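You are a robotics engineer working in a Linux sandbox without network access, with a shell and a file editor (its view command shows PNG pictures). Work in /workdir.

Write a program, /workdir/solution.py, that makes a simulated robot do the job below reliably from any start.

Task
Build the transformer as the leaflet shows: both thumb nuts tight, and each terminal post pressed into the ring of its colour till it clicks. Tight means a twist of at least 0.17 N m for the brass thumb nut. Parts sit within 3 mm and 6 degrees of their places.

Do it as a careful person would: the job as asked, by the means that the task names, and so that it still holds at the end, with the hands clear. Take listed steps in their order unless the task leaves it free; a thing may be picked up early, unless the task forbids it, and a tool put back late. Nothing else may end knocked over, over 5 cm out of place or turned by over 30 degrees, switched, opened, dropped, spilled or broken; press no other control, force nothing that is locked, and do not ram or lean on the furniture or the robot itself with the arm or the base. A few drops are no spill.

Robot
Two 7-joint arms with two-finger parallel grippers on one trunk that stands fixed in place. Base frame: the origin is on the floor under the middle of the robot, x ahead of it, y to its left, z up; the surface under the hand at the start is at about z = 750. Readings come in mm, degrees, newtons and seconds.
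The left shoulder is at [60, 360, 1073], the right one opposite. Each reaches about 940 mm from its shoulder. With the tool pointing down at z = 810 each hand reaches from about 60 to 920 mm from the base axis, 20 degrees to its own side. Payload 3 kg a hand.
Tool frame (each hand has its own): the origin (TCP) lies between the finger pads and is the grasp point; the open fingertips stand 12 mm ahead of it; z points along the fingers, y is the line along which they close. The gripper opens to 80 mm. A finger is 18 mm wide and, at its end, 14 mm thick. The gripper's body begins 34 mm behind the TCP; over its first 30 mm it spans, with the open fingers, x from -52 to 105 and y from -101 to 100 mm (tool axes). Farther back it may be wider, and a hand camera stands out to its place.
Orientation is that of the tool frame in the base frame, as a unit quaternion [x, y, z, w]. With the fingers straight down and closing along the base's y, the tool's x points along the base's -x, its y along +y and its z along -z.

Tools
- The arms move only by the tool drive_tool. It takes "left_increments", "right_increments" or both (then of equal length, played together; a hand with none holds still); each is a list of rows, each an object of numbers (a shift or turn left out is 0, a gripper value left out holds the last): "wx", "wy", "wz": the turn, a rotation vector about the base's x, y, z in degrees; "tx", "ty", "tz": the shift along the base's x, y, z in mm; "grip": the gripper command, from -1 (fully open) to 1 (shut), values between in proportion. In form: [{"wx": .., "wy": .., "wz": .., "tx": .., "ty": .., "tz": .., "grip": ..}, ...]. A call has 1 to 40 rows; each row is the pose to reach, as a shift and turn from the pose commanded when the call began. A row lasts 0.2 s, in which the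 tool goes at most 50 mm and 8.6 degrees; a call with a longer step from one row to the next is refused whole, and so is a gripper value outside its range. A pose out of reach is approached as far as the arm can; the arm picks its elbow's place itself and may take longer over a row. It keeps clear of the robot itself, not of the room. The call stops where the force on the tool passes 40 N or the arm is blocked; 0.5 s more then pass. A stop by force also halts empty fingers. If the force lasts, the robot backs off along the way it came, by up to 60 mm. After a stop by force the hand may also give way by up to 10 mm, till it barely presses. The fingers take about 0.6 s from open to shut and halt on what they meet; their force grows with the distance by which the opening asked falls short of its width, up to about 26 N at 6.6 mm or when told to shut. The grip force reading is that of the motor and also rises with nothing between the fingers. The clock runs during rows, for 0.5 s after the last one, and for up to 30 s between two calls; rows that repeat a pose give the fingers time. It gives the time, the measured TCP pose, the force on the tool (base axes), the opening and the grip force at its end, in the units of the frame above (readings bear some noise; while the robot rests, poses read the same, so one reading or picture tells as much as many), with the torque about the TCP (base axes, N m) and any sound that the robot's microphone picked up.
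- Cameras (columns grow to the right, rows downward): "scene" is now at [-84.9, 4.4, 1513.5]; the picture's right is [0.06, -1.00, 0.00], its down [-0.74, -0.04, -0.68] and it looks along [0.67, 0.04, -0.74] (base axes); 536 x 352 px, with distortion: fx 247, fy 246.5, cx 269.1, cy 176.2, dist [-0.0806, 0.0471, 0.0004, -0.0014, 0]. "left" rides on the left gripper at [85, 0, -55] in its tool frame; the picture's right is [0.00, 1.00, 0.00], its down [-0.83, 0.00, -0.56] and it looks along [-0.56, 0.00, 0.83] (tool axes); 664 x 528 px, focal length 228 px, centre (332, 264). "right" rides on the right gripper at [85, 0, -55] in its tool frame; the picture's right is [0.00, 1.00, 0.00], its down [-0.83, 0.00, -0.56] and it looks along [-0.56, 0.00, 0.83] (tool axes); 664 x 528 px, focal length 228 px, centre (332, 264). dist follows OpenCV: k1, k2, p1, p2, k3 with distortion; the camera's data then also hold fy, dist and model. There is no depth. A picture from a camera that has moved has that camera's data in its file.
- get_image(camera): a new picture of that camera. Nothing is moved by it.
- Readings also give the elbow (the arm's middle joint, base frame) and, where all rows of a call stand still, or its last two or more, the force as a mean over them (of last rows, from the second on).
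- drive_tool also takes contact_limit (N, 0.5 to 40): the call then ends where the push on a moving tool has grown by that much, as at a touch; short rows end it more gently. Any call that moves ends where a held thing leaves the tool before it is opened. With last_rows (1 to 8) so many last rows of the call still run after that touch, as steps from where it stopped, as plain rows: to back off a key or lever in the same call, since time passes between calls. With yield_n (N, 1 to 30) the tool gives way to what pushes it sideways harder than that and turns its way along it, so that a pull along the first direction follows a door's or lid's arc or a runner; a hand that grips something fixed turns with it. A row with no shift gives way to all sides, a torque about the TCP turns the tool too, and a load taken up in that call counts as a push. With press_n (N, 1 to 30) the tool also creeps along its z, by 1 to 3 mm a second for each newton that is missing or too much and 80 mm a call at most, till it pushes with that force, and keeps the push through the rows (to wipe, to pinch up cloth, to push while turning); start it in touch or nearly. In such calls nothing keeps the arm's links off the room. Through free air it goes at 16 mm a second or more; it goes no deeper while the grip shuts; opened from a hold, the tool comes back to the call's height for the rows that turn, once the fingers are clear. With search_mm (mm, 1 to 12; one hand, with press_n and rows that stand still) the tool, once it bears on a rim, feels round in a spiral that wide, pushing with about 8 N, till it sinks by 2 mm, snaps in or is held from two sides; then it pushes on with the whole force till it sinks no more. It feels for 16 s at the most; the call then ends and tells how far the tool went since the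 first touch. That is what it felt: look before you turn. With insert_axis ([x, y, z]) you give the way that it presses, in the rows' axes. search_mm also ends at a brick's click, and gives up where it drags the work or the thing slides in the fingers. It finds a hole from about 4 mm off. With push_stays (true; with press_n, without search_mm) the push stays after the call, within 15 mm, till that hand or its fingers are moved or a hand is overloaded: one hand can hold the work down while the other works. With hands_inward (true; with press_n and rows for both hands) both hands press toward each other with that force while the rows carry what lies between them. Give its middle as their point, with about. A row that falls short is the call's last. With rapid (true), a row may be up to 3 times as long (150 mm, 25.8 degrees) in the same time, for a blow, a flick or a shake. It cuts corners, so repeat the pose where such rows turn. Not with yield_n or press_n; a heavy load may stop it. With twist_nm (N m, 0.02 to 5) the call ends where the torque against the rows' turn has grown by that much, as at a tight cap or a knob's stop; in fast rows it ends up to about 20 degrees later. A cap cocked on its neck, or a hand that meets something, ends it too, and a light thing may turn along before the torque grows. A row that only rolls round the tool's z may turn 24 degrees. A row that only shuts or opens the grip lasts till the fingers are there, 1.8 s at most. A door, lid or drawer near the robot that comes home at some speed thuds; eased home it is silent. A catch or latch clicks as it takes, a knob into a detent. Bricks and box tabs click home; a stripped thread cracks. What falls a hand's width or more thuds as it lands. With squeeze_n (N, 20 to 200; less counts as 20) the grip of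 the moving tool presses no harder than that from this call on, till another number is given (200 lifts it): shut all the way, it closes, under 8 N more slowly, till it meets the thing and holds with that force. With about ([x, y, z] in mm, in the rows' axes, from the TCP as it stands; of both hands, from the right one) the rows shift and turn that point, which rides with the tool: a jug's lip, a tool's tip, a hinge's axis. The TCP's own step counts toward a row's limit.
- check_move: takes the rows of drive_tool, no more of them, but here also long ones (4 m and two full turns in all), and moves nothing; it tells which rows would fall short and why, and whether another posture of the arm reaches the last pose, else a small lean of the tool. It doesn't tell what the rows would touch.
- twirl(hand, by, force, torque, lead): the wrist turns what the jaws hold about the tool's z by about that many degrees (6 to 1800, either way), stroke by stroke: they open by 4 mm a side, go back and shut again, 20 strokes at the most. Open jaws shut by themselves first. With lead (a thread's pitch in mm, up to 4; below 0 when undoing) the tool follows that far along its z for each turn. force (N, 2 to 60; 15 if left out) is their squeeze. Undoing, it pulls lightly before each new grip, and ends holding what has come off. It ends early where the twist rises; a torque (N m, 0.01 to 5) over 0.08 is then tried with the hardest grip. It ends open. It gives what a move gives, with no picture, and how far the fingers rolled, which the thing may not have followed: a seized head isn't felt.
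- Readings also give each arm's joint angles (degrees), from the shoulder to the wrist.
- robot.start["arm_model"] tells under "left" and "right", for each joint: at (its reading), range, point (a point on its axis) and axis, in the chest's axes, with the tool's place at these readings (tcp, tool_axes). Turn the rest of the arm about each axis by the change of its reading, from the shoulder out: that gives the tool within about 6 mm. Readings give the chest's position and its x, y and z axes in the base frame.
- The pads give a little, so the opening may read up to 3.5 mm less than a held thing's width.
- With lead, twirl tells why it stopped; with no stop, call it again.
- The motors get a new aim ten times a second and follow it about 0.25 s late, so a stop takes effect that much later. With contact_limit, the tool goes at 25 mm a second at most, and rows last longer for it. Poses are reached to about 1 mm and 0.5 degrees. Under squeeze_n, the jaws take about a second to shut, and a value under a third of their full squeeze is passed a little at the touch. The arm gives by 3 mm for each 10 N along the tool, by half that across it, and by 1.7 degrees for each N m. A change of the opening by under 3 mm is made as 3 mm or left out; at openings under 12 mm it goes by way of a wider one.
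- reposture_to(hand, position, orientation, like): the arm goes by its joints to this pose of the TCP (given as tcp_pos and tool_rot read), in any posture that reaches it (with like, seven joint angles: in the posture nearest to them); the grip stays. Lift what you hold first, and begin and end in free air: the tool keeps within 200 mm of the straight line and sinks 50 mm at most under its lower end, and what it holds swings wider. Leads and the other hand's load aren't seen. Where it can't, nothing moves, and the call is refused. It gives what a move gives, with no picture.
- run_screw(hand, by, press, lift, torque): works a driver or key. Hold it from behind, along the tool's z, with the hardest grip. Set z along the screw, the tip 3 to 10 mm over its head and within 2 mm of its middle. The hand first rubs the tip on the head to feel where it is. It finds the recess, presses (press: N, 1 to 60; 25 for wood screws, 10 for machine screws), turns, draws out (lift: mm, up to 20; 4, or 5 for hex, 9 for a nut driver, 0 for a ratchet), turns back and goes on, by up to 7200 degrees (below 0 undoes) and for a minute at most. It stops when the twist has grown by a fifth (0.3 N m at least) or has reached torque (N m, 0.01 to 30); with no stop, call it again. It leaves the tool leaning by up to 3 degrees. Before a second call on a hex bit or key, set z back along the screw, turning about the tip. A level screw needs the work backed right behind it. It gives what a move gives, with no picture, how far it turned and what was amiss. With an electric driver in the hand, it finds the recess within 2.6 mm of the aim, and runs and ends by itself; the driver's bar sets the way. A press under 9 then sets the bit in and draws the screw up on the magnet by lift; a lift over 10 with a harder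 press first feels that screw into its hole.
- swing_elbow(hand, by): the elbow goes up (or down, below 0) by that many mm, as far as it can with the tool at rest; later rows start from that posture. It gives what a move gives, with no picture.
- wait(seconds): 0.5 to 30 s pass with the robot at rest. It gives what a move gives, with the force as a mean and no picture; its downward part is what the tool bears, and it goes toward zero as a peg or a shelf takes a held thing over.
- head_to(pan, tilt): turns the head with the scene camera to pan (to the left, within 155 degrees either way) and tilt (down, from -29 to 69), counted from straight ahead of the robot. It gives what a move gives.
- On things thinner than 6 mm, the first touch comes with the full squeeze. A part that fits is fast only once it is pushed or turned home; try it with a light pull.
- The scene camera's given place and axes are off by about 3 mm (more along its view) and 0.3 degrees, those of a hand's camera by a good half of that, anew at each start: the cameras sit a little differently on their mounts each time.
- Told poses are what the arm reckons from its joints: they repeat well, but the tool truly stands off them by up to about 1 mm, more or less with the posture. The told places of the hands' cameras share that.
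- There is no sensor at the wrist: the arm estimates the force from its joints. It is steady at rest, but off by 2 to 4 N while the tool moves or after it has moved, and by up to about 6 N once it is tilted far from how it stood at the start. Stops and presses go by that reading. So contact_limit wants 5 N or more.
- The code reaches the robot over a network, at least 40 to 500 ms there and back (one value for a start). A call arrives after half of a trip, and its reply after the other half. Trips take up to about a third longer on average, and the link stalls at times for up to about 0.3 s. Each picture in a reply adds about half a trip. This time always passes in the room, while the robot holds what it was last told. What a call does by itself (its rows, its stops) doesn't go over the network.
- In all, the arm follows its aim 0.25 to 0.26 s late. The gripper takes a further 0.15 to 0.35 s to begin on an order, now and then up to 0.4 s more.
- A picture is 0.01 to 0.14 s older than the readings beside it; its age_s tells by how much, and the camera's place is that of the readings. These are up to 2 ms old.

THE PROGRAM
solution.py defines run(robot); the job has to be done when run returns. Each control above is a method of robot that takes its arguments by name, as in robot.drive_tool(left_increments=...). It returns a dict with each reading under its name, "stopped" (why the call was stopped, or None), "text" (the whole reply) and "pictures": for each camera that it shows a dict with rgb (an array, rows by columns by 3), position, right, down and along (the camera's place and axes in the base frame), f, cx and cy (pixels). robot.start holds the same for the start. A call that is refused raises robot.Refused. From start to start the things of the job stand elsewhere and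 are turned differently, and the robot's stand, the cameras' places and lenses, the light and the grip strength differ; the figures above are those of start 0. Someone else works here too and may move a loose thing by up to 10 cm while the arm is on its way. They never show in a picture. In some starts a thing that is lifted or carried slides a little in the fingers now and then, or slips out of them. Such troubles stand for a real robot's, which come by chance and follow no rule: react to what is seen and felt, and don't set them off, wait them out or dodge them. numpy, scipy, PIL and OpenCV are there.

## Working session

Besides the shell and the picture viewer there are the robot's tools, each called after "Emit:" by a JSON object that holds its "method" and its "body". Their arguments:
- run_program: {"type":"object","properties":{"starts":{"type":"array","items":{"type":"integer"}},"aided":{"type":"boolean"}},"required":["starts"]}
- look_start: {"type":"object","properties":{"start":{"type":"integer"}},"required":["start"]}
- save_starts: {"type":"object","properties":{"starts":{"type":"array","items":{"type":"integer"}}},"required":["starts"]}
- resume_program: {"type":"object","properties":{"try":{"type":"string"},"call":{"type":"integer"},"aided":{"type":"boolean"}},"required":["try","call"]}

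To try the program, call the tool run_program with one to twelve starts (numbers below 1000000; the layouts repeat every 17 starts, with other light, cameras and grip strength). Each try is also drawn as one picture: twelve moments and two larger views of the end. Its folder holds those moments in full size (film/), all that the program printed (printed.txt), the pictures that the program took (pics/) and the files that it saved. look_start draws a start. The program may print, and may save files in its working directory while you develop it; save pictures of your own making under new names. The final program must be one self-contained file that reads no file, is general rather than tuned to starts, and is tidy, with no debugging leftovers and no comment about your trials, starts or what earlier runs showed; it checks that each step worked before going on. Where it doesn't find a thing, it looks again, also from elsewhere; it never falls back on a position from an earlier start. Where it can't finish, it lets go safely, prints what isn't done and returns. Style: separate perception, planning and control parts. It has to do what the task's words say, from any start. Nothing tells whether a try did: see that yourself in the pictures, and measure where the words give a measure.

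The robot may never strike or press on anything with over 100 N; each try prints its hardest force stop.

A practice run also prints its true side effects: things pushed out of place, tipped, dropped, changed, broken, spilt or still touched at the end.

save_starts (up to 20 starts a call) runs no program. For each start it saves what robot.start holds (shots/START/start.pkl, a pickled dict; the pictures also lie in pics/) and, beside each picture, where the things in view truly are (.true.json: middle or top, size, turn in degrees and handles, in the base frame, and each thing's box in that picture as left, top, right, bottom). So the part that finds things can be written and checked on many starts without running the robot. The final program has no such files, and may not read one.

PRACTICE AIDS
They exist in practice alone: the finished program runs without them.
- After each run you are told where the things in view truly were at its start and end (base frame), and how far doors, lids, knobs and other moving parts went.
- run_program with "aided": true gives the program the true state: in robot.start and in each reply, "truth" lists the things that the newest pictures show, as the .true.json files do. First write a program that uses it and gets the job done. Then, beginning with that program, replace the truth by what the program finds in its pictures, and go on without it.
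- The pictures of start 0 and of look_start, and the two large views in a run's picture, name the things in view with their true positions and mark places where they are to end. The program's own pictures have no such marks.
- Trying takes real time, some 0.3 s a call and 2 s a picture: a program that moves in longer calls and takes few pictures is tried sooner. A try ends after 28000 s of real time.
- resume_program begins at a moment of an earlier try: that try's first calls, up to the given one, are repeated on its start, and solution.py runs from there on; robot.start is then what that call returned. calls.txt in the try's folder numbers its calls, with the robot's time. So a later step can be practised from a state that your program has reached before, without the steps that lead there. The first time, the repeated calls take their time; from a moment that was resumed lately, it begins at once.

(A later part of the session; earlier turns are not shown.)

```bash
cd /workdir && cat src/c_shape.py src/d_kit.py src/e_fit.py
```

```text
class Prism:
    """A convex polygon (anticlockwise) drawn out along z."""

    def __init__(self, polygon, bottom, top, rims=("top", "bottom"), sides=True, spacing=1.5):
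        self.polygon, self.bottom, self.top = np.array(polygon, float), bottom, top
        self.sides, self.spacing = sides, spacing
        following = np.roll(self.polygon, -1, axis=0)
        along = (following - self.polygon) / norm(following - self.polygon, axis=1, keepdims=True)
        self.outward = np.c_[along[:, 1], -along[:, 0], 0 * along[:, 0]]
        self.normals = np.vstack([self.outward, (0, 0, 1), (0, 0, -1)])
        self.offsets = np.r_[np.sum(self.outward[:, :2] * self.polygon, axis=1), top, -bottom]
        self.corners = np.vstack([np.c_[self.polygon, np.full(len(along), z)] for z in (bottom, top)])
        self.rims = NO_EDGES
        for rim in rims:
            z = top if rim == "top" else bottom
            for a, b in zip(self.polygon, following):
                self.rims += line((*a, z), (*b, z), max(1, round(norm(b - a) / spacing)))

    def edges(self, eye):
        """The rims, and the two sides as they are seen from the eye."""
        edges = self.rims
        if self.sides:
            facing = self.outward @ eye > self.offsets[:-2]
            for corner in self.polygon[facing != np.roll(facing, 1)]:
                edges += line((*corner, self.bottom + 1), (*corner, self.top - 1),
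                              max(2, int((self.top - self.bottom) / self.spacing)))
        return edges

    def surface(self):
        """Points a few mm apart on the sides and on both ends."""
        closed = np.vstack([self.polygon, self.polygon[:1]])
        walked = np.r_[0, np.cumsum(norm(np.diff(closed, axis=0), axis=1))]
        stops = np.linspace(0, walked[-1], max(6, int(walked[-1] / 4)), endpoint=False)
        outline = np.c_[np.interp(stops, walked, closed[:, 0]), np.interp(stops, walked, closed[:, 1])]
        heights = np.linspace(self.bottom, self.top, 2 + int((self.top - self.bottom) / 9))
        inner = (outline[::2] + outline.mean(axis=0)) / 2
        return np.vstack([np.c_[ring, np.full(len(ring), z)]
                          for ring, levels in ((outline, heights), (inner, (self.bottom, self.top))) for z in levels])

    def hides(self, points, eye, margin=-0.25):
        room = self.offsets + margin - points @ self.normals.T
        rate = (eye - points) @ self.normals.T
        share = room / np.where(abs(rate) < 1e-9, 1e-9, rate)
        enters = np.max(np.where(rate < 0, share, 0), axis=1)
        leaves = np.min(np.where(rate >= 0, share, 1), axis=1)
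        return np.maximum(enters, 0) < leaves


def round_section(radius, x=0.0, count=32):
    angle = (np.arange(count) + 0.5) * 2 * np.pi / count
    return np.c_[x + radius * np.cos(angle), radius * np.sin(angle)]


def box_section(half_x, half_y, corner=0.0, x=0.0):
    arc = np.linspace(0, np.pi / 2, 5) if corner else np.zeros(1)
    quarters = [np.c_[x + sx * (half_x - corner) + corner * np.cos(arc + k * np.pi / 2),
                      sy * (half_y - corner) + corner * np.sin(arc + k * np.pi / 2)]
                for k, (sx, sy) in enumerate(((1, 1), (-1, 1), (-1, -1), (1, -1)))]
    return np.vstack(quarters)


class Shape:
    """A thing as prisms, with further edges such as the rims of its holes."""

    def __init__(self, prisms, marks=NO_EDGES):
        self.prisms, self.marks = prisms, marks
        self.corners = np.vstack([prism.corners for prism in prisms])
        self.middle = (prisms[0].corners.min(axis=0) + prisms[0].corners.max(axis=0)) / 2
        self.radius = norm(self.corners - self.middle, axis=1).max()
        self.surface = np.vstack([prism.surface() for prism in prisms])

    def hides(self, frame, points, eye, margin=-0.25):
        back = inverse(frame)
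        points, eye = apply(back, points), apply(back, eye)
        return np.any([prism.hides(points, eye, margin) for prism in self.prisms], axis=0)

    def draw(self, image, frame, view, origin=0):
        """Set the shape's silhouette to 1, in an image that begins at the pixel `origin`."""
        for prism in self.prisms:
            fill_hull(image, view.project(apply(frame, prism.corners)) - origin, 1)

    def visible(self, frame, view, others=()):
        """The edges, in the thing's own axes, that the view shows; others are
        (shape, frame) of things that may stand in the way."""
        eye = apply(inverse(frame), view.eye)
        edges = sum((prism.edges(eye) for prism in self.prisms), self.marks)
        points = apply(frame, edges.points)
        shown = ~self.hides(frame, points, view.eye) & view.shows(view.project(points))
        for shape, where in others:
            shown &= ~shape.hides(where, points, view.eye, 0.3)
        return edges[shown]


# ----------------------------------------------------------------------------
# The kit. A part's origin lies in the middle of the face that it sits on, its
# x runs along its length and its z points up when it is in its place.
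# ----------------------------------------------------------------------------

LIMB_X, LIMB_HALF, LIMB_TOP = 35.0, 10.8, 92.2
ROD_X, ROD_TOP = 76.0, 141.0
BOARD_THICKNESS, BLOCK_HEIGHT = 8.0, 12.0
POST_HEIGHT, PIN_LENGTH, POST_RADIUS = 20.0, 10.0, 7.3
SOCKET_X = (-44.0, -22.0, 0.0, 22.0, 44.0)
POST_COLOURS = ("black", "red", "yellow", "green", "blue")
AS_BUILT, ON_SIDE, ON_END, OVERTURNED = np.eye(3), turn("x", 90), turn("y", 90), turn("x", 180)


class Rest:
    """A way in which a shape lies on the bench; it looks the same after a turn by `period`."""

    def __init__(self, shape, rotation, period, lift=0.0):
        shift = -rotation @ shape.middle
        shift[2] = lift - (shape.corners @ rotation.T)[:, 2].min()
        self.pose, self.period, self.lift = pose(shift, rotation), period, lift
        self.upright = rotation is AS_BUILT
        self.top = apply(self.pose, shape.prisms[0].corners)[:, 2].max()


class Kind:
    """A kind of thing: its shape, its colours, and the ways in which it may lie, the usual
    one first. The accent, (colours, corners), is a patch that tells its two ends apart."""

    def __init__(self, name, shape, colours, rests, accent=None):
        self.name, self.shape, self.colours, self.accent = name, shape, colours, accent
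        self.rests = [Rest(shape, *rest) for rest in rests]


def holes(xs, z, radius, count=16):
    return sum((circle(x, 0, z, radius, count) for x in xs), NO_EDGES)


def ring_kind(name, height, colours):
    shape = Shape([Prism(box_section(25, 25, 9), 0, height, rims=("top",), spacing=2)],
                  rectangle(11.35, 11.35, height, corner=1))
    return Kind(name, shape, colours, [(AS_BUILT, 90)])


def post_kind(colour):
    shape = Shape([Prism(round_section(POST_RADIUS, count=24), 0, POST_HEIGHT, spacing=1.2),
                   Prism(round_section(2.8, count=12), -PIN_LENGTH, 0, rims=("bottom",), spacing=1.0)])
    colours = {"black": ("black", "steel"), "yellow": ("yellow", "brass")}.get(colour, (colour,))
    return Kind(colour + " post", shape, colours, [(ON_END, 360)], (("brass", "yellow"), shape.prisms[1].corners))


CORE = Kind("core", Shape(
    [Prism(box_section(94.4, 44.5, 2), 0, 6.4, rims=("top",), sides=False, spacing=3),
     Prism(box_section(68, 20), 6, 28, rims=(), sides=False)]
    + [Prism(box_section(LIMB_HALF, LIMB_HALF, 0, x), 30, LIMB_TOP, rims=("top",), spacing=2) for x in (-LIMB_X, LIMB_X)]
    + [Prism(round_section(2.8, x, 24), 30, ROD_TOP - 2, rims=(), spacing=2) for x in (-ROD_X, ROD_X)]),
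    ("slate", "steel", "black"), [(AS_BUILT, 180)])
SPACER = ring_kind("spacer", 10, ("moss",))
COPPER_COIL = ring_kind("copper coil", 24, ("copper",))
TAPED_COIL = ring_kind("taped coil", 20, ("yellow", "brass"))
YOKE = Kind("yoke", Shape([Prism(box_section(86, 11), 0, 16, rims=("top",), spacing=3)], holes((-ROD_X, ROD_X), 16, 3.3)),
            ("steel", "black", "white"), [(AS_BUILT, 180)])
SLEEVE = Kind("sleeve", Shape([Prism(round_section(10), 0, 14)], circle(0, 0, 13.3, 3.4)),
              ("white", "steel"), [(AS_BUILT, 1)])
BOARD = Kind("board", Shape([Prism(box_section(89, 24, 4), 0, BOARD_THICKNESS, rims=("top",), sides=False, spacing=3)],
                            holes((-ROD_X, ROD_X) + SOCKET_X, BOARD_THICKNESS, 3.2) + holes(SOCKET_X, BOARD_THICKNESS, 10.4, 24)),
             ("brown",) + POST_COLOURS, [(AS_BUILT, 360, BLOCK_HEIGHT), (AS_BUILT, 360)],
             (("white", "steel"), box_corners((-30, 52), (-20, -13), [BOARD_THICKNESS])))
NUT = Kind("nut", Shape([Prism(round_section(12.3), 4, 14, rims=("top",)),
                         Prism(round_section(8.5), 0, 4, rims=(), sides=False)], circle(0, 0, 13.6, 3.0)),
           ("brass", "yellow"), [(AS_BUILT, 1)])
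POSTS = {colour: post_kind(colour) for colour in POST_COLOURS}
RACK = Kind("rack", Shape([Prism(box_section(100, 18, 3), 0, 14, rims=("top",), sides=False, spacing=3)],
                          holes((-80, -40, 0, 40, 80), 14, 3.5)), ("pale",), [(AS_BUILT, 180)])
BLOCK = Kind("block", Shape([Prism(box_section(60, 12), 0, BLOCK_HEIGHT)]), ("pale",), [(AS_BUILT, 180)])
KIT = [CORE, BOARD, YOKE, RACK] + [TAPED_COIL, COPPER_COIL] * 2 + [SPACER] * 4 + [SLEEVE, NUT] * 2 + list(POSTS.values())


class Thing:
    """One thing on the bench. Its frame is None while its place is not known."""

    def __init__(self, kind, frame=None, rest=None, quality=0.0):
        self.kind, self.frame, self.rest, self.quality = kind, frame, rest, quality
        self.seat = None

    @property
    def base(self):
        """The level pose on the bench under its middle."""
        return self.frame @ inverse(self.rest.pose)

    @property
    def middle(self):
        return apply(self.frame, self.kind.shape.middle)

    def at(self, base):
        return Thing(self.kind, base @ self.rest.pose, self.rest)
def pad_edges(opening):
    """The outline of both dark finger pads, in tool axes."""
    edges = NO_EDGES
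    for side in (-1, 1):
        def at(x, depth, z):
            return x, side * (opening / 2 + depth), z
        edges += (line(at(8.6, 9.29, -4.5), at(8.6, 9.29, 8.5), 14) + line(at(7, 7.92, -5.3), at(-7, 7.92, -5.3), 10)
                  + line(at(-8.75, 2.5, -4.99), at(-8.75, 7, -4.99), 6) + line(at(8.6, 2.5, 10.06), at(8.6, 8, 10.06), 6))
    return edges


def calibrate_camera(view):
    """Where the camera truly sits on the hand, from where it sees the finger pads."""
    pads = pad_edges(view.opening).moved(view.tool)
    brightness = np.log(view.smooth.mean(axis=2) + 8)
    pixels, normals = image_normals(view, pads)
    shifts = np.array(list(itertools.product(np.arange(-25.0, 26.0), repeat=2)))[:, None]
    seen = []
    for outline, across in zip(np.split(pixels, 2), np.split(normals, 2)):
        outward = 1.5 * across * np.sign(np.sum((outline - outline.mean(0)) * across, axis=1))[:, None]
        contrast = (view.sample(outline + shifts + outward, brightness)
                    - view.sample(outline + shifts - outward, brightness))
        seen.append(outline + shifts[np.clip(contrast, -0.5, 0.5).mean(axis=1).argmax()])

    def remounted(error):
        other = copy.copy(view)
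        other.camera = view.tool @ nudged(CAMERA_MOUNT, error)
        return other

    rough = least_squares(lambda shift: (remounted(np.r_[shift, 0, 0, 0]).project(pads.points) - np.vstack(seen)).ravel(),
                          np.zeros(3)).x
    rough = np.r_[rough, 0, 0, 0]
    fine, support = fit_edges(lambda error: [(remounted(rough + error), pads)], 6, (10, 10, 10, 0.02, 0.02, 0.3))
    return nudged(CAMERA_MOUNT, rough + fine), support


def refine(shape, frame, views, prior, others=(), pivot=None, reaches=(3, 2, 1.5)):
    """The pose near `frame` at which the shape fits the views best, and how well (0 to 1).
    prior: the expected errors along and about the axes of `pivot` (else of the frame)."""
    support = 0.0
    for stage in (reaches, reaches[-1:] * 2):
        seen = [(view, shape.visible(frame, view, others)) for view in views]
        seen = [(view, edges) for view, edges in seen if len(edges) >= 8]
        if not seen:
            return frame, 0.0
        about = frame if pivot is None else pivot
        rest = inverse(about) @ frame
        step, support = fit_edges(
            lambda step: [(view, edges.moved(nudged(about, step) @ rest)) for view, edges in seen], 6, prior, stage)
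        frame = nudged(about, step) @ rest
    return frame, support
```

```bash
cd /workdir && cat src/f_find.py src/fz_world.py src/g_body.py
```

```text
def area_grid(area, step, height):
    """An area is (x from, x to, y from, y to)."""
    return level_grid(np.arange(*area[:2], step), np.arange(*area[2:], step), height)


def cover(view, things):
    """An image that is 1 where the view shows neither the hand nor any of these things."""
    hidden = np.zeros(view.free.shape, np.uint8)
    for thing in things:
        thing.kind.shape.draw(hidden, thing.frame, view)
    return view.free * (cv2.dilate(hidden, np.ones((5, 5), np.uint8)) == 0)


def likeness(kind, frame, view, usable):
    """How much more of the kind's colours lies in its silhouette than round it (1 at
    best), and the share of the silhouette that could be looked at."""
    pixels = view.project(apply(frame, kind.shape.corners))
    band = int(np.clip(4 * view.focal / norm(frame[:3, 3] - view.eye), 3, 10))
    low = np.floor(np.clip(pixels.min(axis=0), -300, 900)).astype(int) - band - 2
    size = np.ceil(np.clip(pixels.max(axis=0), -300, 900)).astype(int) + band + 2 - low
    inside = np.zeros(size[::-1], np.uint8)
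    kind.shape.draw(inside, frame, view, low)
    around = cv2.dilate(inside, np.ones((2 * band + 1,) * 2, np.uint8)) - cv2.dilate(inside, np.ones((3, 3), np.uint8))

    def crop(image):
        return cv2.warpAffine(image, np.c_[np.eye(2), -low], tuple(map(int, size)), flags=cv2.INTER_NEAREST)

    usable = crop(usable)
    colour = crop(view.coloured(kind.colours + (kind.accent[0] if kind.accent else ()))) * usable
    fill, spill = ((colour * part).sum() / max((usable * part).sum(), 1) for part in (inside, around))
    return float(fill - spill), float((usable * inside).sum() / max(inside.sum(), 1))


class Sight:
    """Some views, less what known things hide in them."""

    def __init__(self, views, known=()):
        self.views, self.known = views, list(known)
        self.usable = [cover(view, self.known) for view in views]
        self.weights = [usable * view.nearness ** 6 for view, usable in zip(views, self.usable)]

    def from_above(self, area, step, colours, heights):
        """How much each spot of an area has these colours at all of these heights."""
        shares = []
        for height in heights:
            grid = area_grid(area, step, height)
            total = sum(view.rectified(np.dstack([weight * view.coloured(colours), weight]), grid)
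                        for view, weight in zip(self.views, self.weights))
            shares.append(np.where(total[..., 1] > 0, total[..., 0] / np.maximum(total[..., 1], 1e-20), 0.3))
        return np.min(shares, axis=0).astype(np.float32)

    def check(self, thing):
        """The thing as fitted to the nearest views, with a quality from 0 to 1."""
        kind = thing.kind
        nearest = sorted(zip(self.views, self.usable), key=lambda pair: norm(pair[0].eye - thing.middle))
        showing = (pair for pair in nearest if likeness(kind, thing.frame, *pair)[1] > 0.45)
        chosen = list(itertools.islice(showing, 2))
        if not chosen:
            return Thing(kind, thing.frame, thing.rest)
        others = [(other.kind.shape, other.frame) for other in self.known if norm(other.middle - thing.middle) < 250]
        frame, support = refine(kind.shape, thing.frame, [view for view, _ in chosen], (4, 4, 0.6, 0.01, 0.01, 6),
                                others, thing.base, (5, 3, 2, 1.5))
        colour = np.mean([likeness(kind, frame, *pair)[0] for pair in chosen])
        return Thing(kind, frame, thing.rest, float(np.sqrt(max(colour, 0) * support)))

    def search(self, kind, rest, area, step, count):
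        """The places in an area that are most like the kind."""
        grid = area_grid(area, step, TABLE)
        heights = TABLE + rest.lift + (rest.top - rest.lift) * np.array((0.1, 0.95) if rest.upright else (0.5,))
        body = self.from_above(area, step, kind.colours, heights)
        accent = kind.accent and self.from_above(area, step, kind.accent[0], heights[-1:])
        yaws = np.arange(0, rest.period, min(12.0, 150 * step / kind.shape.radius))
        scores = []
        for yaw in yaws:
            frame = flat(0, 0, 0, yaw) @ rest.pose
            kernels = template(kind, frame, step)
            scores.append(cv2.filter2D(body, -1, kernels[0], borderType=cv2.BORDER_REPLICATE))
            if kind.accent:
                scores[-1] += 0.25 * cv2.filter2D(accent, -1, kernels[1])
        best, chosen = np.max(scores, axis=0), np.argmax(scores, axis=0)
        sightings = []
        while len(sightings) < count and best.max() > 0.3:
            peak = np.unravel_index(best.argmax(), best.shape)
            sightings.append(self.check(Thing(kind, flat(*grid[peak][:2], TABLE, yaws[chosen[peak]]) @ rest.pose, rest)))
            best[norm(grid - grid[peak], axis=2) < 0.7 * kind.shape.radius + 3] = 0
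        return sightings


def template(kind, frame, step):
    """Filters that answer to the kind's footprint, and to its accent, seen from above."""
    half, fine = int((kind.shape.radius + 8) / step), 3

    def footprint(corners, grown=0.0):
        image = np.zeros(((2 * half + 1) * fine,) * 2, np.uint8)
        fill_hull(image, (apply(frame, corners)[:, :2] / step + half + 0.5) * fine - 0.5, 1)
        image = cv2.distanceTransform(1 - image, cv2.DIST_L2, 3) <= grown * fine / step
        return cv2.resize(image.astype(np.float32), (2 * half + 1,) * 2, interpolation=cv2.INTER_AREA)

    body = footprint(kind.shape.prisms[0].corners)
    accent = footprint(kind.accent[1]) if kind.accent else 0 * body
    around = (footprint(kind.shape.prisms[0].corners, 6) - body) * (1 - accent)
    return body / body.sum() - around / around.sum(), accent / max(accent.sum(), 1)


def overlap(one, other):
    """Whether two sightings claim the same spot."""
    def holds(outer, inner):
        local = apply(inverse(outer.frame), inner.middle)
        return np.all(abs(local - outer.kind.shape.middle)[:2] < np.ptp(outer.kind.shape.corners, axis=0)[:2] / 2 + 2)
    return norm((one.middle - other.middle)[:2]) < 12 or any(
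        a.rest.upright and holds(a, b) for a, b in ((one, other), (other, one)))


def find_things(missing, known, views, area, step, least, any_rest=False):
    """Give the missing things the best places that the views offer, large things first."""
    known = list(known)
    for low, high, coarseness in ((140, np.inf, 2), (60, 140, 1.6), (25, 60, 1.3), (0, 25, 1)):
        wanted = [thing for thing in missing if low <= thing.kind.shape.radius < high]
        if not wanted:
            continue
        sight, sightings = Sight(views, known), []
        for kind in dict.fromkeys(thing.kind for thing in wanted):
            count = 4 + sum(thing.kind is kind for thing in wanted)
            for rest in kind.rests if any_rest else kind.rests[:1]:
                sightings += sight.search(kind, rest, area, step * coarseness, count)
        for seen in sorted(sightings, key=lambda seen: -seen.quality):
            thing = next((thing for thing in wanted if thing.kind is seen.kind and thing.frame is None), None)
            if thing and seen.quality > least and not any(overlap(seen, other) for other in known):
                thing.frame, thing.rest, thing.quality = seen.frame, seen.rest, seen.quality
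                known.append(thing)


SURVEY_AREA = (300.0, 1040.0, -700.0, 560.0)
BENCH_AREA, MAP_STEP = (280.0, 1160.0, -900.0, 640.0), 4.0
CLUTTER_HEIGHT, LEAFLET_HEIGHT, LEAFLET_LEAN = 36.0, 270.0, 0.62


class BenchMap:
    """Where the bench is bare, and what stands on it besides the kit. Whatever reaches
    far back from bare wood is taken for a leaflet, which leans away from the robot."""

    def __init__(self, views, things):
        self.grid = area_grid(BENCH_AREA, MAP_STEP, TABLE)
        wood = np.max([view.rectified(cv2.blur(view.coloured(("wood", "pale")), (3, 3)) * view.free * (view.nearness > 0.17),
                                      self.grid) for view in views], axis=0) > 0.9
        wood = ndimage.binary_opening(wood, np.ones((3, 3)))
        for thing in things:
            under = np.zeros(wood.shape, np.uint8)
            fill_hull(under, self._cells(apply(thing.frame, thing.kind.shape.corners)), 1)
            wood |= ndimage.binary_dilation(under, iterations=4)
        pieces, _ = ndimage.label(wood)
        self.bare = ~ndimage.binary_opening(pieces != np.argmax(np.bincount(pieces[wood])), np.ones((4, 4)))
        self.room = ndimage.distance_transform_edt(self.bare) * MAP_STEP
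        self.points = self._obstacles()

    def _cells(self, points):
        return (np.asarray(points)[..., :2] - self.grid[0, 0, :2]) / MAP_STEP

    def room_at(self, point):
        column, row = np.round(self._cells(point)).astype(int)
        return self.room[row, column]

    def _obstacles(self):
        columns = np.arange(self.bare.shape[1])
        front = np.maximum.accumulate(np.where(self.bare, columns, -1), axis=1)
        back = np.minimum.accumulate(np.where(self.bare, columns, columns[-1])[:, ::-1], axis=1)[:, ::-1]
        taken = ndimage.binary_opening(~self.bare & (front >= 0), np.ones((4, 4)))
        leaning = taken & ((back - front) * MAP_STEP > 120) & (np.cumsum(self.bare, axis=1) * MAP_STEP > 200)
        leaning = ndimage.binary_opening(leaning, np.ones((8, 8)))
        height = np.where(leaning, np.minimum((columns - front) * MAP_STEP / LEAFLET_LEAN, LEAFLET_HEIGHT), CLUTTER_HEIGHT) * taken
        lowest = ndimage.minimum_filter(height, 5)
        points = [self.grid[row, column] + (0, 0, z)
                  for row, column in 2 * np.argwhere(taken[::2, ::2])
                  for z in np.arange(height[row, column], lowest[row, column] - 1, -14)]
        return np.reshape(points, (-1, 3))


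class World:
    """What is known of the bench and of the things on it."""

    def __init__(self):
        self.things = [Thing(kind) for kind in KIT]
        self.core, self.board = self.of_kind(CORE)[0], self.of_kind(BOARD)[0]
        self.fixtures, self.bench = [], None

    def of_kind(self, kind):
        return [thing for thing in self.things if thing.kind is kind]

    def known(self, but=None):
        return [thing for thing in self.things + self.fixtures if thing.frame is not None and thing is not but]

    def built(self, but=None):
        return [thing for thing in self.known(but) if thing is self.core or thing.seat is not None]

    def loose(self, but=None):
        return [thing for thing in self.things if thing.seat is None and thing not in (self.core, but)]

    def obstacles(self, ignored=()):
        return np.vstack([surfaces(thing for thing in self.known() if thing not in ignored), self.bench.points])

    def support(self, seat):
        return (self.board if seat.on_board else self.core).frame

    def move_core(self, frame):
        """Set the core's frame, its x to the robot's right, and take along what sits on it."""
        self.core.frame = frame if frame[1, 0] < 0 else frame @ flat(0, 0, 0, 180)
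        for thing in self.built(but=self.core):
            thing.frame = self.core.frame @ thing.seat

    def build_in(self, thing, frame):
        thing.frame, thing.seat = frame, inverse(self.core.frame) @ frame

    def survey(self, views):
        """Find all that is missing, and map the rest of the bench."""
        missing = [thing for thing in self.things if thing.frame is None]
        find_things(missing, self.known(), views, SURVEY_AREA, 2.0, 0.45)
        if self.board.frame is not None and self.board.rest.lift and not self.fixtures:
            self.fixtures.append(Thing(BLOCK, self.board.base, BLOCK.rests[0]))
        if self.core.frame is not None:
            self.move_core(self.core.frame)
        self.bench = BenchMap(views, self.known())


# ----------------------------------------------------------------------------
# Planning: what the arm reaches and what the hand clears
# ----------------------------------------------------------------------------

UPPER_ARM, FOREARM, FOREARM_KINK, WRIST_OFFSET, HAND_LENGTH = 326.6, 392.8, 12.1, 88.0, 207.2
FULL_OPENING, PAD_MIDDLE, FINGERTIP, PALM = 80.0, 3.5, 12.0, 34.0
UP = np.array([0.0, 0.0, 1.0])


def square_to(vector, axis):
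    vector = vector - axis * (vector @ axis)
    return vector / max(norm(vector), 1e-9)


class Posture:
    """How an arm (side 1: left, -1: right) stands, elbow up, with its tool at a pose."""

    def __init__(self, side, tool):
        shoulder, axis = np.array([60.0, side * 360.0, 1073.0]), tool[:3, 2]
        self.wrist = flange = tool[:3, 3] - HAND_LENGTH * axis
        for _ in range(4):
            self.stretch = norm(self.wrist - shoulder)
            along = (self.wrist - shoulder) / self.stretch
            cosine = (self.stretch ** 2 + FOREARM ** 2 - UPPER_ARM ** 2) / (2 * self.stretch * FOREARM)
            rise = np.arccos(min(cosine, 1.0)) + np.radians(FOREARM_KINK)
            back = square_to(UP, along) * np.sin(rise) - along * np.cos(rise)
            offset = square_to(back, axis)
            self.wrist = flange + WRIST_OFFSET * offset
        self.bend = angle_between(back, -axis)
        self.roll = wrap(side * heading(offset @ tool[:3, :3]) + 45) - 45
        self.yaw = 180 + heading(flange - shoulder) + side * self.roll

    @property
    def strain(self):
        """0 well within the arm's range, rising toward its limits and infinite beyond."""
        rooms = np.array([(714 - self.stretch) / 35, (self.stretch - 280) / 50, (self.bend - 12) / 25,
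                          (118 - self.roll) / 20, (self.roll + 205) / 60])
        return np.inf if rooms.min() < 0 else float(25 * np.sum(np.maximum(1 - rooms, 0) ** 2))


def solid(xs, ys, zs, margin, pitch=0.0):
    """A box in tool axes, as its frame, its half sizes and the room that it wants."""
    corners = box_corners(xs, ys, zs)
    return pose(corners.mean(axis=0), turn("y", pitch)), np.ptp(corners, axis=0) / 2, margin


@functools.lru_cache(None)
def hand_solids(opening):
    """Six boxes for the body, camera and wrist, then three for each finger."""
    solids = [solid((-20, 20), (-95, 95), (-44, -PALM), 2.5), solid((-22, 22), (-102, 102), (-112, -42), 4),
              solid((-52, -20), (-19, 19), (-85, -44), 3), solid((79, 106), (-14, 14), (-80, -54), 4, -34),
              solid((26, 89), (-12, 12), (-92, -80), 1, -23), solid((-48, 48), (-48, 48), (-270, -112), 12)]
    for side in (-1, 1):
        for near, far, zs in ((0, 14, (-6, FINGERTIP)), (2, 21, (-20, -6)), (4, 28, (-PALM, -20))):
            solids.append(solid((-9, 9), (side * (opening / 2 + near), side * (opening / 2 + far)), zs, 1.2))
    frames, halves, margins = map(np.array, zip(*solids))
    corners = np.array([apply(frame, half * box_corners(*[(-1, 1)] * 3)) for frame, half in zip(frames, halves)])
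    return frames, halves, margins, corners


def clearances(tool, opening, wrist, points):
    """The spare room (mm) between the hand and these points, and between it and the bench."""
    frames, halves, margins, corners = hand_solids(round(opening))
    lowest = apply(tool, corners)[..., 2].min(axis=1) - TABLE
    bench = min(lowest[:6].min() - 2, lowest[6:].min() + 2, wrist[2] - TABLE - 85)
    local = apply(inverse(tool), points)
    local = local[np.all(abs(local - (25, 0, -125)) < (120, 135, 170), axis=1)]
    outside = np.maximum(abs((local - frames[:, None, :3, 3]) @ frames[:, :3, :3]) - halves[:, None], 0)
    hand = np.min(np.sqrt(np.min(np.sum(outside ** 2, axis=2), axis=1, initial=900)) - margins)
    return min(hand, np.sqrt(np.min(np.sum((points - wrist) ** 2, axis=1), initial=1e6)) - 85), bench


def gap_to(shape, frame, points):
    """How near these points come to the box round a shape."""
    low, high = shape.corners.min(axis=0), shape.corners.max(axis=0)
    local = apply(inverse(frame), points)
    return float(np.sqrt(np.min(np.sum((local - np.clip(local, low, high)) ** 2, axis=1), initial=1e6)))


def surfaces(things):
    return np.vstack([np.zeros((0, 3))] + [apply(thing.frame, thing.kind.shape.surface) for thing in things])


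def near(points, centre, radius):
    return points[np.sum((points[:, :2] - centre[:2]) ** 2, axis=1) < radius ** 2]


def pose_cost(side, tool, opening, points):
    """How awkward a pose is for an arm; infinite if it is out of reach or hits something."""
    posture = Posture(side, tool)
    strain = posture.strain
    if strain == np.inf:
        return np.inf
    room, bench = clearances(tool, opening, posture.wrist, points)
    return np.inf if min(room, bench) < 0 else strain + 0.6 * max(6 - room, 0) ** 2


def sweep(side, start, end):
    """Poses from start to end, turning the way round that the wrist allows."""
    ends = []
    for tool in (start, end):
        yaw, roll, lean = Rotation.from_matrix(tool[:3, :3] @ turn("x", 180)).as_euler("ZXY", degrees=True)
        expected = Posture(side, tool).yaw
        ends.append(np.r_[tool[:3, 3], expected + wrap(yaw - expected), lean, roll])
    change = ends[1] - ends[0]
    count = int(max(norm(change[:3]) / 40, norm(change[3:]) / 8)) + 1
    return [pose(step[:3], hand_down(*step[3:])) for step in np.linspace(*ends, count + 1)[1:]]


def route(side, start, end, opening, points, load=None):
    """Waypoints up, across and down, as low as is safe. A load is (shape, hold)."""
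    def is_safe(tool):
        posture, close = Posture(side, tool), near(points, tool[:3, 3], 330)
        room, bench = clearances(tool, opening, posture.wrist, close)
        if load:
            room = min(room, gap_to(load[0], tool @ load[1], close))
        return posture.stretch < 716 and posture.bend > 8 and room > 10 and bench > 40

    def at_least(tool, height):
        return raised(tool, max(height - tool[2, 3], 0))

    for detour in ([], [pose((480, side * 200, 0), hand_down(180))]):
        for height in TABLE + np.array((70, 110, 150, 190, 230, 280, 330)):
            stops = [at_least(tool, height) for tool in [start] + detour + [end]]
            across = [tool for one, other in zip(stops, stops[1:]) for tool in sweep(side, one, other)]
            if all(map(is_safe, across)):
                return stops[:1] + across + [end]
    return None
```

```bash
cd /workdir && cat src/h_plan.py src/m_arm.py
```

```text
# ----------------------------------------------------------------------------
# Planning: the leaflet's steps, and how to get each part to its seat
# ----------------------------------------------------------------------------

PAD_HEIGHTS = {COPPER_COIL: 21.0, TAPED_COIL: 15.0, YOKE: 10.5, SLEEVE: 11.5, NUT: 11.5, BOARD: 7.5}
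POST_LEAN, POST_DEPTH = 50.0, 5.0
BALANCED = 20.0


class Grip:
    """A way to take a thing as it lies. The hand's yaw is counted from the thing's own, and
    along is how far off its middle it is taken. A skew or roll of the hand is one that the
    thing follows as the jaws shut. Gap is the room on either side of it in the open jaws."""

    def __init__(self, kind, rest, yaw, lean=0.0, skew=0.0, roll=0.0, along=0.0, gap=7.0):
        corners = apply(rest.pose, kind.shape.corners)
        jaws = direction(yaw + 90)
        across = corners @ jaws
        self.yaw, self.lean, self.skew, self.roll, self.along, self.gap = yaw, lean, skew, roll, along, gap
        self.width = float(np.ptp(across))
        square, rotation = hand_down(yaw, lean), hand_down(yaw + skew, lean, roll)
        self.opening = min(2 * gap + np.ptp(corners @ rotation[:, 1]), FULL_OPENING)
        lowest = 1.5 + abs(rotation[2]) @ (9, (self.opening / 2 + 14), FINGERTIP - PAD_MIDDLE)
        height = max(lowest, rest.lift + PAD_HEIGHTS.get(kind, 0) * rest.upright)
        pads = jaws * (across.max() + across.min()) / 2 + (along, 0, height)
        self.tool = pose(pads - PAD_MIDDLE * rotation[:, 2], rotation)
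        self.square = pose(pads - PAD_MIDDLE * square[:, 2], square)
        self.hold = inverse(self.square) @ rest.pose
        self.bite = rest.top - height + abs(rotation[2]) @ (9, -self.width / 2, FINGERTIP - PAD_MIDDLE)
        self.cost = (abs(lean) * (0.5 if lean > 0 else 0.25) + 0.6 * abs(skew) + 2 * abs(roll) + 0.7 * (7 - gap) ** 2
                     + 0.5 * min(abs(along), BALANCED))


@functools.lru_cache(None)
def fitting_grips(kind, rest):
    """The grips from which a thing can go straight to its seat."""
    if kind in POSTS.values():
        return [Grip(kind, rest, 180, -POST_LEAN)] if not rest.upright else []
    if not rest.upright:
        return []
    yaws = range(0, 360, {1: 15, 90: 90}.get(rest.period, 180))
    return [Grip(kind, rest, yaw, along=along, gap=gap) for yaw in yaws for gap in (7, 4, 2)
            for along in ((0, -10, 10) if kind in (YOKE, BOARD) else (0,))]


@functools.lru_cache(None)
def moving_grips(kind, rest):
    """All grips by which a thing can be lifted or dragged."""
    if kind in (YOKE, BOARD):
        yaws, skews, alongs = (0, 180), (0, -10, 10), (0, -BALANCED, BALANCED, -60, 60, -78, 78)
    else:
        yaws, skews, alongs = (range(0, 360, 15), (0,), (0,)) if rest.period == 1 else (range(0, 360, 90), (0, -15, 15, -28, 28), (0,))
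    ways = itertools.product(yaws, (0, -15, 15, -30, 28, -42, -50), skews, (0, -6, 6, -12, 12), alongs, (7, 3))
    grips = [grip for grip in (Grip(kind, rest, *way) for way in ways) if grip.bite > 4]
    if kind in POSTS.values():
        grips = [grip for grip in grips if grip.yaw % 180 == 0 or grip.skew == grip.lean == grip.roll == 0]
        for grip in grips:
            grip.cost += 25 * (grip.yaw % 180 != 0)
    return grips


class Seat:
    """Where a part belongs, in the axes of the core (for a post: of the board), and the
    height at which it meets the limb, rod or hole that guides it there."""

    def __init__(self, kind, x, height, entry):
        self.kind, self.x, self.height, self.entry = kind, x, height, entry
        self.on_limb, self.on_board = entry == LIMB_TOP, kind in POSTS.values()
        self.part = None

    def lowest(self, hold):
        """How far down the hand takes the part before it lets go."""
        if self.on_board:
            return self.entry - POST_DEPTH
        return max(self.height, LIMB_TOP + 3.5 - PALM - hold[2, 3]) if self.on_limb else self.height

    def tool(self, support, hold, yaw, height):
        return support @ flat(self.x, 0, height, yaw) @ inverse(hold)

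    def yaws(self, hold):
        """The turns of the part at which the hand may put it on."""
        if self.on_limb:
            return [yaw for yaw in range(0, 360, 90) if self.tool(np.eye(4), hold, yaw, 0)[0, 0] * self.x > 0.9 * LIMB_X]
        return {YOKE: (0, 180), BOARD: (0,)}.get(self.kind, range(0, 360, 15))


def leaflet_seats():
    """Steps 2 to 9 of the leaflet, in their order."""
    seats, height = [], 28.0
    for kind, xs, entry in ([(kind, (-LIMB_X, LIMB_X), LIMB_TOP) for kind in (SPACER, COPPER_COIL, SPACER, TAPED_COIL)]
                            + [(YOKE, (0,), ROD_TOP), (SLEEVE, (-ROD_X, ROD_X), ROD_TOP),
                               (BOARD, (0,), ROD_TOP), (NUT, (-ROD_X, ROD_X), ROD_TOP)]):
        seats += [Seat(kind, x, height, entry) for x in xs]
        height += kind.shape.corners[:, 2].max()
    return seats


class Plan:
    """One arm takes a thing by a grip, and then does one of three things: puts it on its
    seat at the turn `yaw`, sets it down at `spot`, or drags it through the poses `trail`."""

    def __init__(self, cost, side, thing, grip, yaw=None, spot=None, trail=None):
        self.cost, self.side, self.thing, self.grip = cost, side, thing, grip
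        self.yaw, self.spot, self.trail = yaw, spot, trail


def cheapest(plans):
    return min((plan for plan in plans if plan and plan.cost < np.inf), key=lambda plan: plan.cost, default=None)


class Planner:
    """Plans for one thing and one seat, with all else standing where it is."""

    def __init__(self, world, thing, seat, penalties, ignored=()):
        self.world, self.thing, self.seat, self.penalties = world, thing, seat, penalties
        self.points = world.obstacles([thing, *ignored])
        self.seatings = {}

    def picks(self, thing, grips, limit=np.inf):
        """The plans to pick a thing up that work, best first."""
        base, plans = thing.base, []
        points = np.vstack([near(self.points, base[:3, 3], 400), surfaces([thing])])
        for grip in sorted(grips, key=lambda grip: grip.cost):
            if len(plans) >= limit and grip.cost > sorted(plan.cost for plan in plans)[limit - 1]:
                break
            for side in (1, -1):
                cost = pose_cost(side, base @ grip.tool, grip.opening, points)
                if cost < np.inf and Posture(side, raised(base @ grip.tool, 80)).stretch < 716:
                    plans.append(Plan(cost + grip.cost + self.penalties.get((side, grip), 0), side, thing, grip))
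        return sorted(plans, key=lambda plan: plan.cost)

    def seating(self, side, hold, width):
        """The cost of the best way for this arm to seat the part so held, and its turn."""
        seat, support = self.seat, self.world.support(self.seat)
        points = near(self.points, support[:3, 3], 400)

        def cost(yaw):
            tool = seat.tool(support, hold, yaw, seat.lowest(hold))
            if Posture(side, raised(tool, 90)).stretch > 716:
                return np.inf
            ease = abs(Posture(side, tool).roll + 20) / 6 if seat.kind in (SLEEVE, NUT) else 0
            return pose_cost(side, tool, width + 7, points[:0] if seat.on_limb else points) + ease

        best = min(((cost(yaw), yaw) for yaw in seat.yaws(hold)), default=(np.inf, None))
        return best[0] + self.penalties.get((side, seat), 0), best[1]

    def direct(self, thing):
        plans = self.picks(thing, fitting_grips(thing.kind, thing.rest))
        for plan in plans:
            key = plan.side, plan.grip.yaw * (thing.rest.period > 1), plan.grip.along
            if key not in self.seatings:
                self.seatings[key] = self.seating(plan.side, plan.grip.hold, plan.grip.width)
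            plan.cost += self.seatings[key][0]
        return cheapest(plans)

    def spots(self, side, grip, avoid=()):
        """(cost, base) of free spots where this arm can set the thing down, roomiest first."""
        thing, bench = self.thing, self.world.bench
        grid = level_grid(np.arange(390.0, 640, 25), np.arange(-425.0, 426, 25), TABLE).reshape(-1, 3)
        standing = np.vstack([self.points[::3]] + list(avoid))
        room = np.minimum(KDTree(standing[:, :2]).query(grid[:, :2])[0], [bench.room_at(point) for point in grid])
        room -= thing.kind.shape.radius * (0.6 if thing.kind in (YOKE, BOARD) else 1)
        costs = (0.5 * np.maximum(75 - room, 0) + 0.02 * norm(grid - thing.middle, axis=1)
                 + 0.04 * norm(grid - self.world.core.middle, axis=1))
        taken = []
        for index in np.argsort(costs):
            if room[index] < 15 or any(norm(grid[index] - other) < 55 for other in taken):
                continue
            taken.append(grid[index])
            points = near(standing, grid[index], 400), near(self.points, grid[index], 400)
            for yaw in range(0, 360, 15):
                base = flat(*grid[index], yaw)
                if gap_to(thing.kind.shape, base @ thing.rest.pose, points[0]) > 12:
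                    cost = pose_cost(side, base @ grip.square, grip.opening, points[1])
                    if cost < np.inf:
                        yield costs[index] + cost, base
            yield None

    def transfer(self, avoid=None):
        """Set the thing down where it can be taken to its seat or, with avoid, out of the way."""
        thing = self.thing
        picks = self.picks(thing, [grip for grip in moving_grips(thing.kind, thing.rest) if abs(grip.along) <= BALANCED], 3)
        for pick in picks[:3]:
            plans, tried = [], 0
            for spot in self.spots(pick.side, pick.grip, avoid or ()):
                if spot is None:
                    tried += 1
                    if tried >= 25 or tried >= 3 and plans:
                        break
                elif not plans or pick.cost + spot[0] < cheapest(plans).cost:
                    after = pick if avoid else self.direct(thing.at(spot[1]))
                    if after:
                        plans.append(Plan(pick.cost + spot[0] + after.cost + 40, pick.side, thing, pick.grip, spot=spot[1]))
            if plans:
                return cheapest(plans)
        return None

    def trails(self, thing, bearings):
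        """The plans that slide a long thing by one of its ends, in a line at one of these
        bearings from its length, as far as each can go."""
        grips = moving_grips(thing.kind, thing.rest)
        points = near(self.points, thing.middle, 600)
        for end in (1, -1):
            picks = self.picks(thing, [grip for grip in grips if grip.along * end > BALANCED], 4)
            for pick in {pick.side: pick for pick in picks[::-1]}.values():
                grip = pick.grip
                start = thing.base @ flat(grip.along, 0, 0, 0)
                for bearing, swing in itertools.product(bearings, (0, -15, 15, -35, 35)):
                    trail = []
                    for length in range(0, 241, 15):
                        moved = start @ flat(*end * length * direction(bearing), swing * min(length / 75, 1))
                        tool = moved @ flat(-grip.along, 0, 0, 0) @ grip.tool
                        base = moved @ flat(0, 0, 0, grip.skew) @ flat(-grip.along, 0, 0, 0)
                        if (gap_to(thing.kind.shape, base @ thing.rest.pose, points) < 5
                                or pose_cost(pick.side, tool, grip.opening, points) == np.inf):
                            break
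                        trail.append((tool, base))
                    yield Plan(pick.cost + 0.1 * abs(wrap(bearing, 180)) + 0.2 * abs(swing) + 60, pick.side, thing, grip, trail=trail)

    def drag(self, thing):
        """Slide a long thing till its middle can be got at."""
        balanced = [grip for grip in moving_grips(thing.kind, thing.rest)
                    if abs(grip.along) <= BALANCED and grip.gap > 5 and grip.cost < 24 and not grip.skew]
        best = None
        for plan in sorted(self.trails(thing, range(-60, 61, 15)), key=lambda plan: plan.cost):
            for count in range(len(plan.trail), 2, -3):
                if best and plan.cost + count > best.cost:
                    continue
                after = cheapest(self.picks(thing.at(plan.trail[count - 1][1]), balanced, 1))
                if not after:
                    break
                best = cheapest([best, Plan(plan.cost + count + after.cost, plan.side, thing, plan.grip, trail=plan.trail[:count])])
        return best

    def shove(self):
        """Push a long thing by one end, so that it can then be dragged by the other."""
        thing, openings = self.thing, []
        grips = [grip for grip in moving_grips(thing.kind, thing.rest) if grip.gap > 5 and not grip.skew]
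        for plan in self.trails(thing, range(120, 241, 20)):
            if len(plan.trail) > 1:
                other_end = [grip for grip in grips if grip.along * np.sign(plan.grip.along) < -70]
                after = cheapest(self.picks(thing.at(plan.trail[-1][1]), other_end, 1))
                if after:
                    openings.append((plan.cost + after.cost, plan))
        plans = (plan for _, plan in sorted(openings, key=lambda opening: opening[0])[:5])
        return next((plan for plan in plans if self.drag(thing.at(plan.trail[-1][1]))), None)

    def best(self):
        plan = self.direct(self.thing)
        if not plan or plan.cost > 45:
            plan = cheapest([plan, self.transfer()])
        if not plan and self.thing.kind in (YOKE, BOARD):
            plan = self.drag(self.thing) or self.shove()
        return plan


def next_move(world, things, seat, penalties):
    """The plan that brings one of these things nearer to the seat. Where small parts lie
    in the way of all, it is the plan that sets one of those aside."""
    plan = cheapest(Planner(world, thing, seat, penalties).direct(thing) for thing in things)
    if not plan or plan.cost > 45:
        plan = cheapest(Planner(world, thing, seat, penalties).best() for thing in things)
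    for thing in () if plan else things:
        small = [other for other in world.loose(thing) if other.frame is not None and other.kind not in (YOKE, BOARD, RACK)]
        wish = Planner(world, thing, seat, penalties, small).best()
        if not wish:
            continue
        trail = wish.trail or [(thing.base @ wish.grip.tool, thing.base)]
        swept = [apply(tool, hand_solids(round(wish.grip.opening))[3].reshape(-1, 3)) for tool, _ in trail]
        swept += [surfaces([thing.at(base)]) for _, base in trail]
        for other in small:
            points = surfaces([other])
            if any(pose_cost(wish.side, tool, wish.grip.opening, points) == np.inf
                   or gap_to(thing.kind.shape, base @ thing.rest.pose, points) < 5 for tool, base in trail):
                plan = plan or Planner(world, other, seat, penalties).transfer(swept)
    return plan


# ----------------------------------------------------------------------------
# Control: one arm
# ----------------------------------------------------------------------------

ROW_KEYS = ("tx", "ty", "tz", "wx", "wy", "wz")


class Trouble(Exception):
    """A step did not work; the message says what was seen or felt."""


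def between(start, end, share):
    swing = to_rotvec(end[:3, :3] @ start[:3, :3].T)
    return pose(start[:3, 3] + share * (end[:3, 3] - start[:3, 3]), from_rotvec(share * swing) @ start[:3, :3])


def distance(a, b):
    """How far apart two poses are, in mm and in degrees."""
    return norm(a[:3, 3] - b[:3, 3]), norm(to_rotvec(a[:3, :3] @ b[:3, :3].T))


def subdivide(start, waypoints, step, swing):
    poses = []
    for end in waypoints:
        length, angle = distance(start, end)
        count = max(1, int(np.ceil(max(length / step, angle / swing) - 1e-6)))
        poses += [between(start, end, (k + 1) / count) for k in range(count)]
        start = end
    return poses


class Arm:
    """Moves one arm to poses of the base frame and keeps its newest readings."""

    def __init__(self, robot, name):
        self.robot, self.name = robot, name
        self.side = 1 if name == "left" else -1
        self.mount = CAMERA_MOUNT
        self._read(robot.start)
        self.aim = self.tool

    def _read(self, reply):
        def reading(key):
            return reply[f"{self.name}_{key}"]
        self.reply = reply
        self.tool = pose(reading("tcp_pos"), Rotation.from_quat(reading("tool_rot")).as_matrix())
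        self.force = np.array(reply.get(f"{self.name}_mean force", reading("contact_force")), float)
        self.opening = float(reading("opening"))
        self.joints = np.array(reading("joint angles"), float)

    def _rows(self, poses, opening=None):
        rows = []
        for target in poses:
            change = np.r_[target[:3, 3] - self.aim[:3, 3], to_rotvec(target[:3, :3] @ self.aim[:3, :3].T)]
            rows.append(dict(zip(ROW_KEYS, map(float, change))))
            if opening is not None:
                rows[-1]["grip"] = float(np.clip(1 - 2 * opening / FULL_OPENING, -1, 1))
        return {f"{self.name}_increments": rows}

    def drive(self, poses, opening=None, **options):
        """One call with these poses as its rows. Returns why it was stopped, or None."""
        self._read(self.robot.drive_tool(**self._rows(poses, opening), **options))
        stopped = self.reply["stopped"]
        if stopped and "row's line" in stopped:
            self.aim = min(subdivide(self.aim, poses, 0.1, 0.5), key=lambda p: sum(distance(p, self.tool)))
        else:
            self.aim = self.tool if stopped or "press_n" in options else poses[-1]
        return stopped

    def move(self, *waypoints, opening=None, step=40.0, swing=8.0, **options):
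        """Go through the waypoints in straight lines. Returns why it was stopped, or None."""
        poses = subdivide(self.aim, waypoints, step, swing)
        while poses:
            count = sum(1 for _ in itertools.takewhile(lambda p: distance(p, self.aim)[1] < 170, poses[:40]))
            stopped = self.drive(poses[:count], opening, **options)
            if stopped:
                return stopped
            poses = poses[count:]
        return None

    def settle(self, target, tolerance=0.35):
        """Come down on a pose and make up for what the sticking joints leave undone.
        Returns the sideways offset of the aim that holds the tool there."""
        offset = np.zeros(3)
        self.move(raised(target, 8), step=25)
        self.move(target, step=4)
        for _ in range(4):
            error = (self.tool[:3, 3] - target[:3, 3]) * (1, 1, 0)
            if norm(error) < tolerance:
                break
            offset -= 0.6 * error
            self.move(shifted(raised(target, 4), offset), shifted(target, offset), step=2)
        return offset

    def set_opening(self, opening, **options):
        self.drive([self.aim], opening, **options)

    def rest(self, seconds=0.5):
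        self._read(self.robot.wait(seconds=seconds))

    def look(self):
        picture = self.robot.get_image(camera=self.name)["pictures"][self.name]
        return View(picture, self.opening, self.mount)
```

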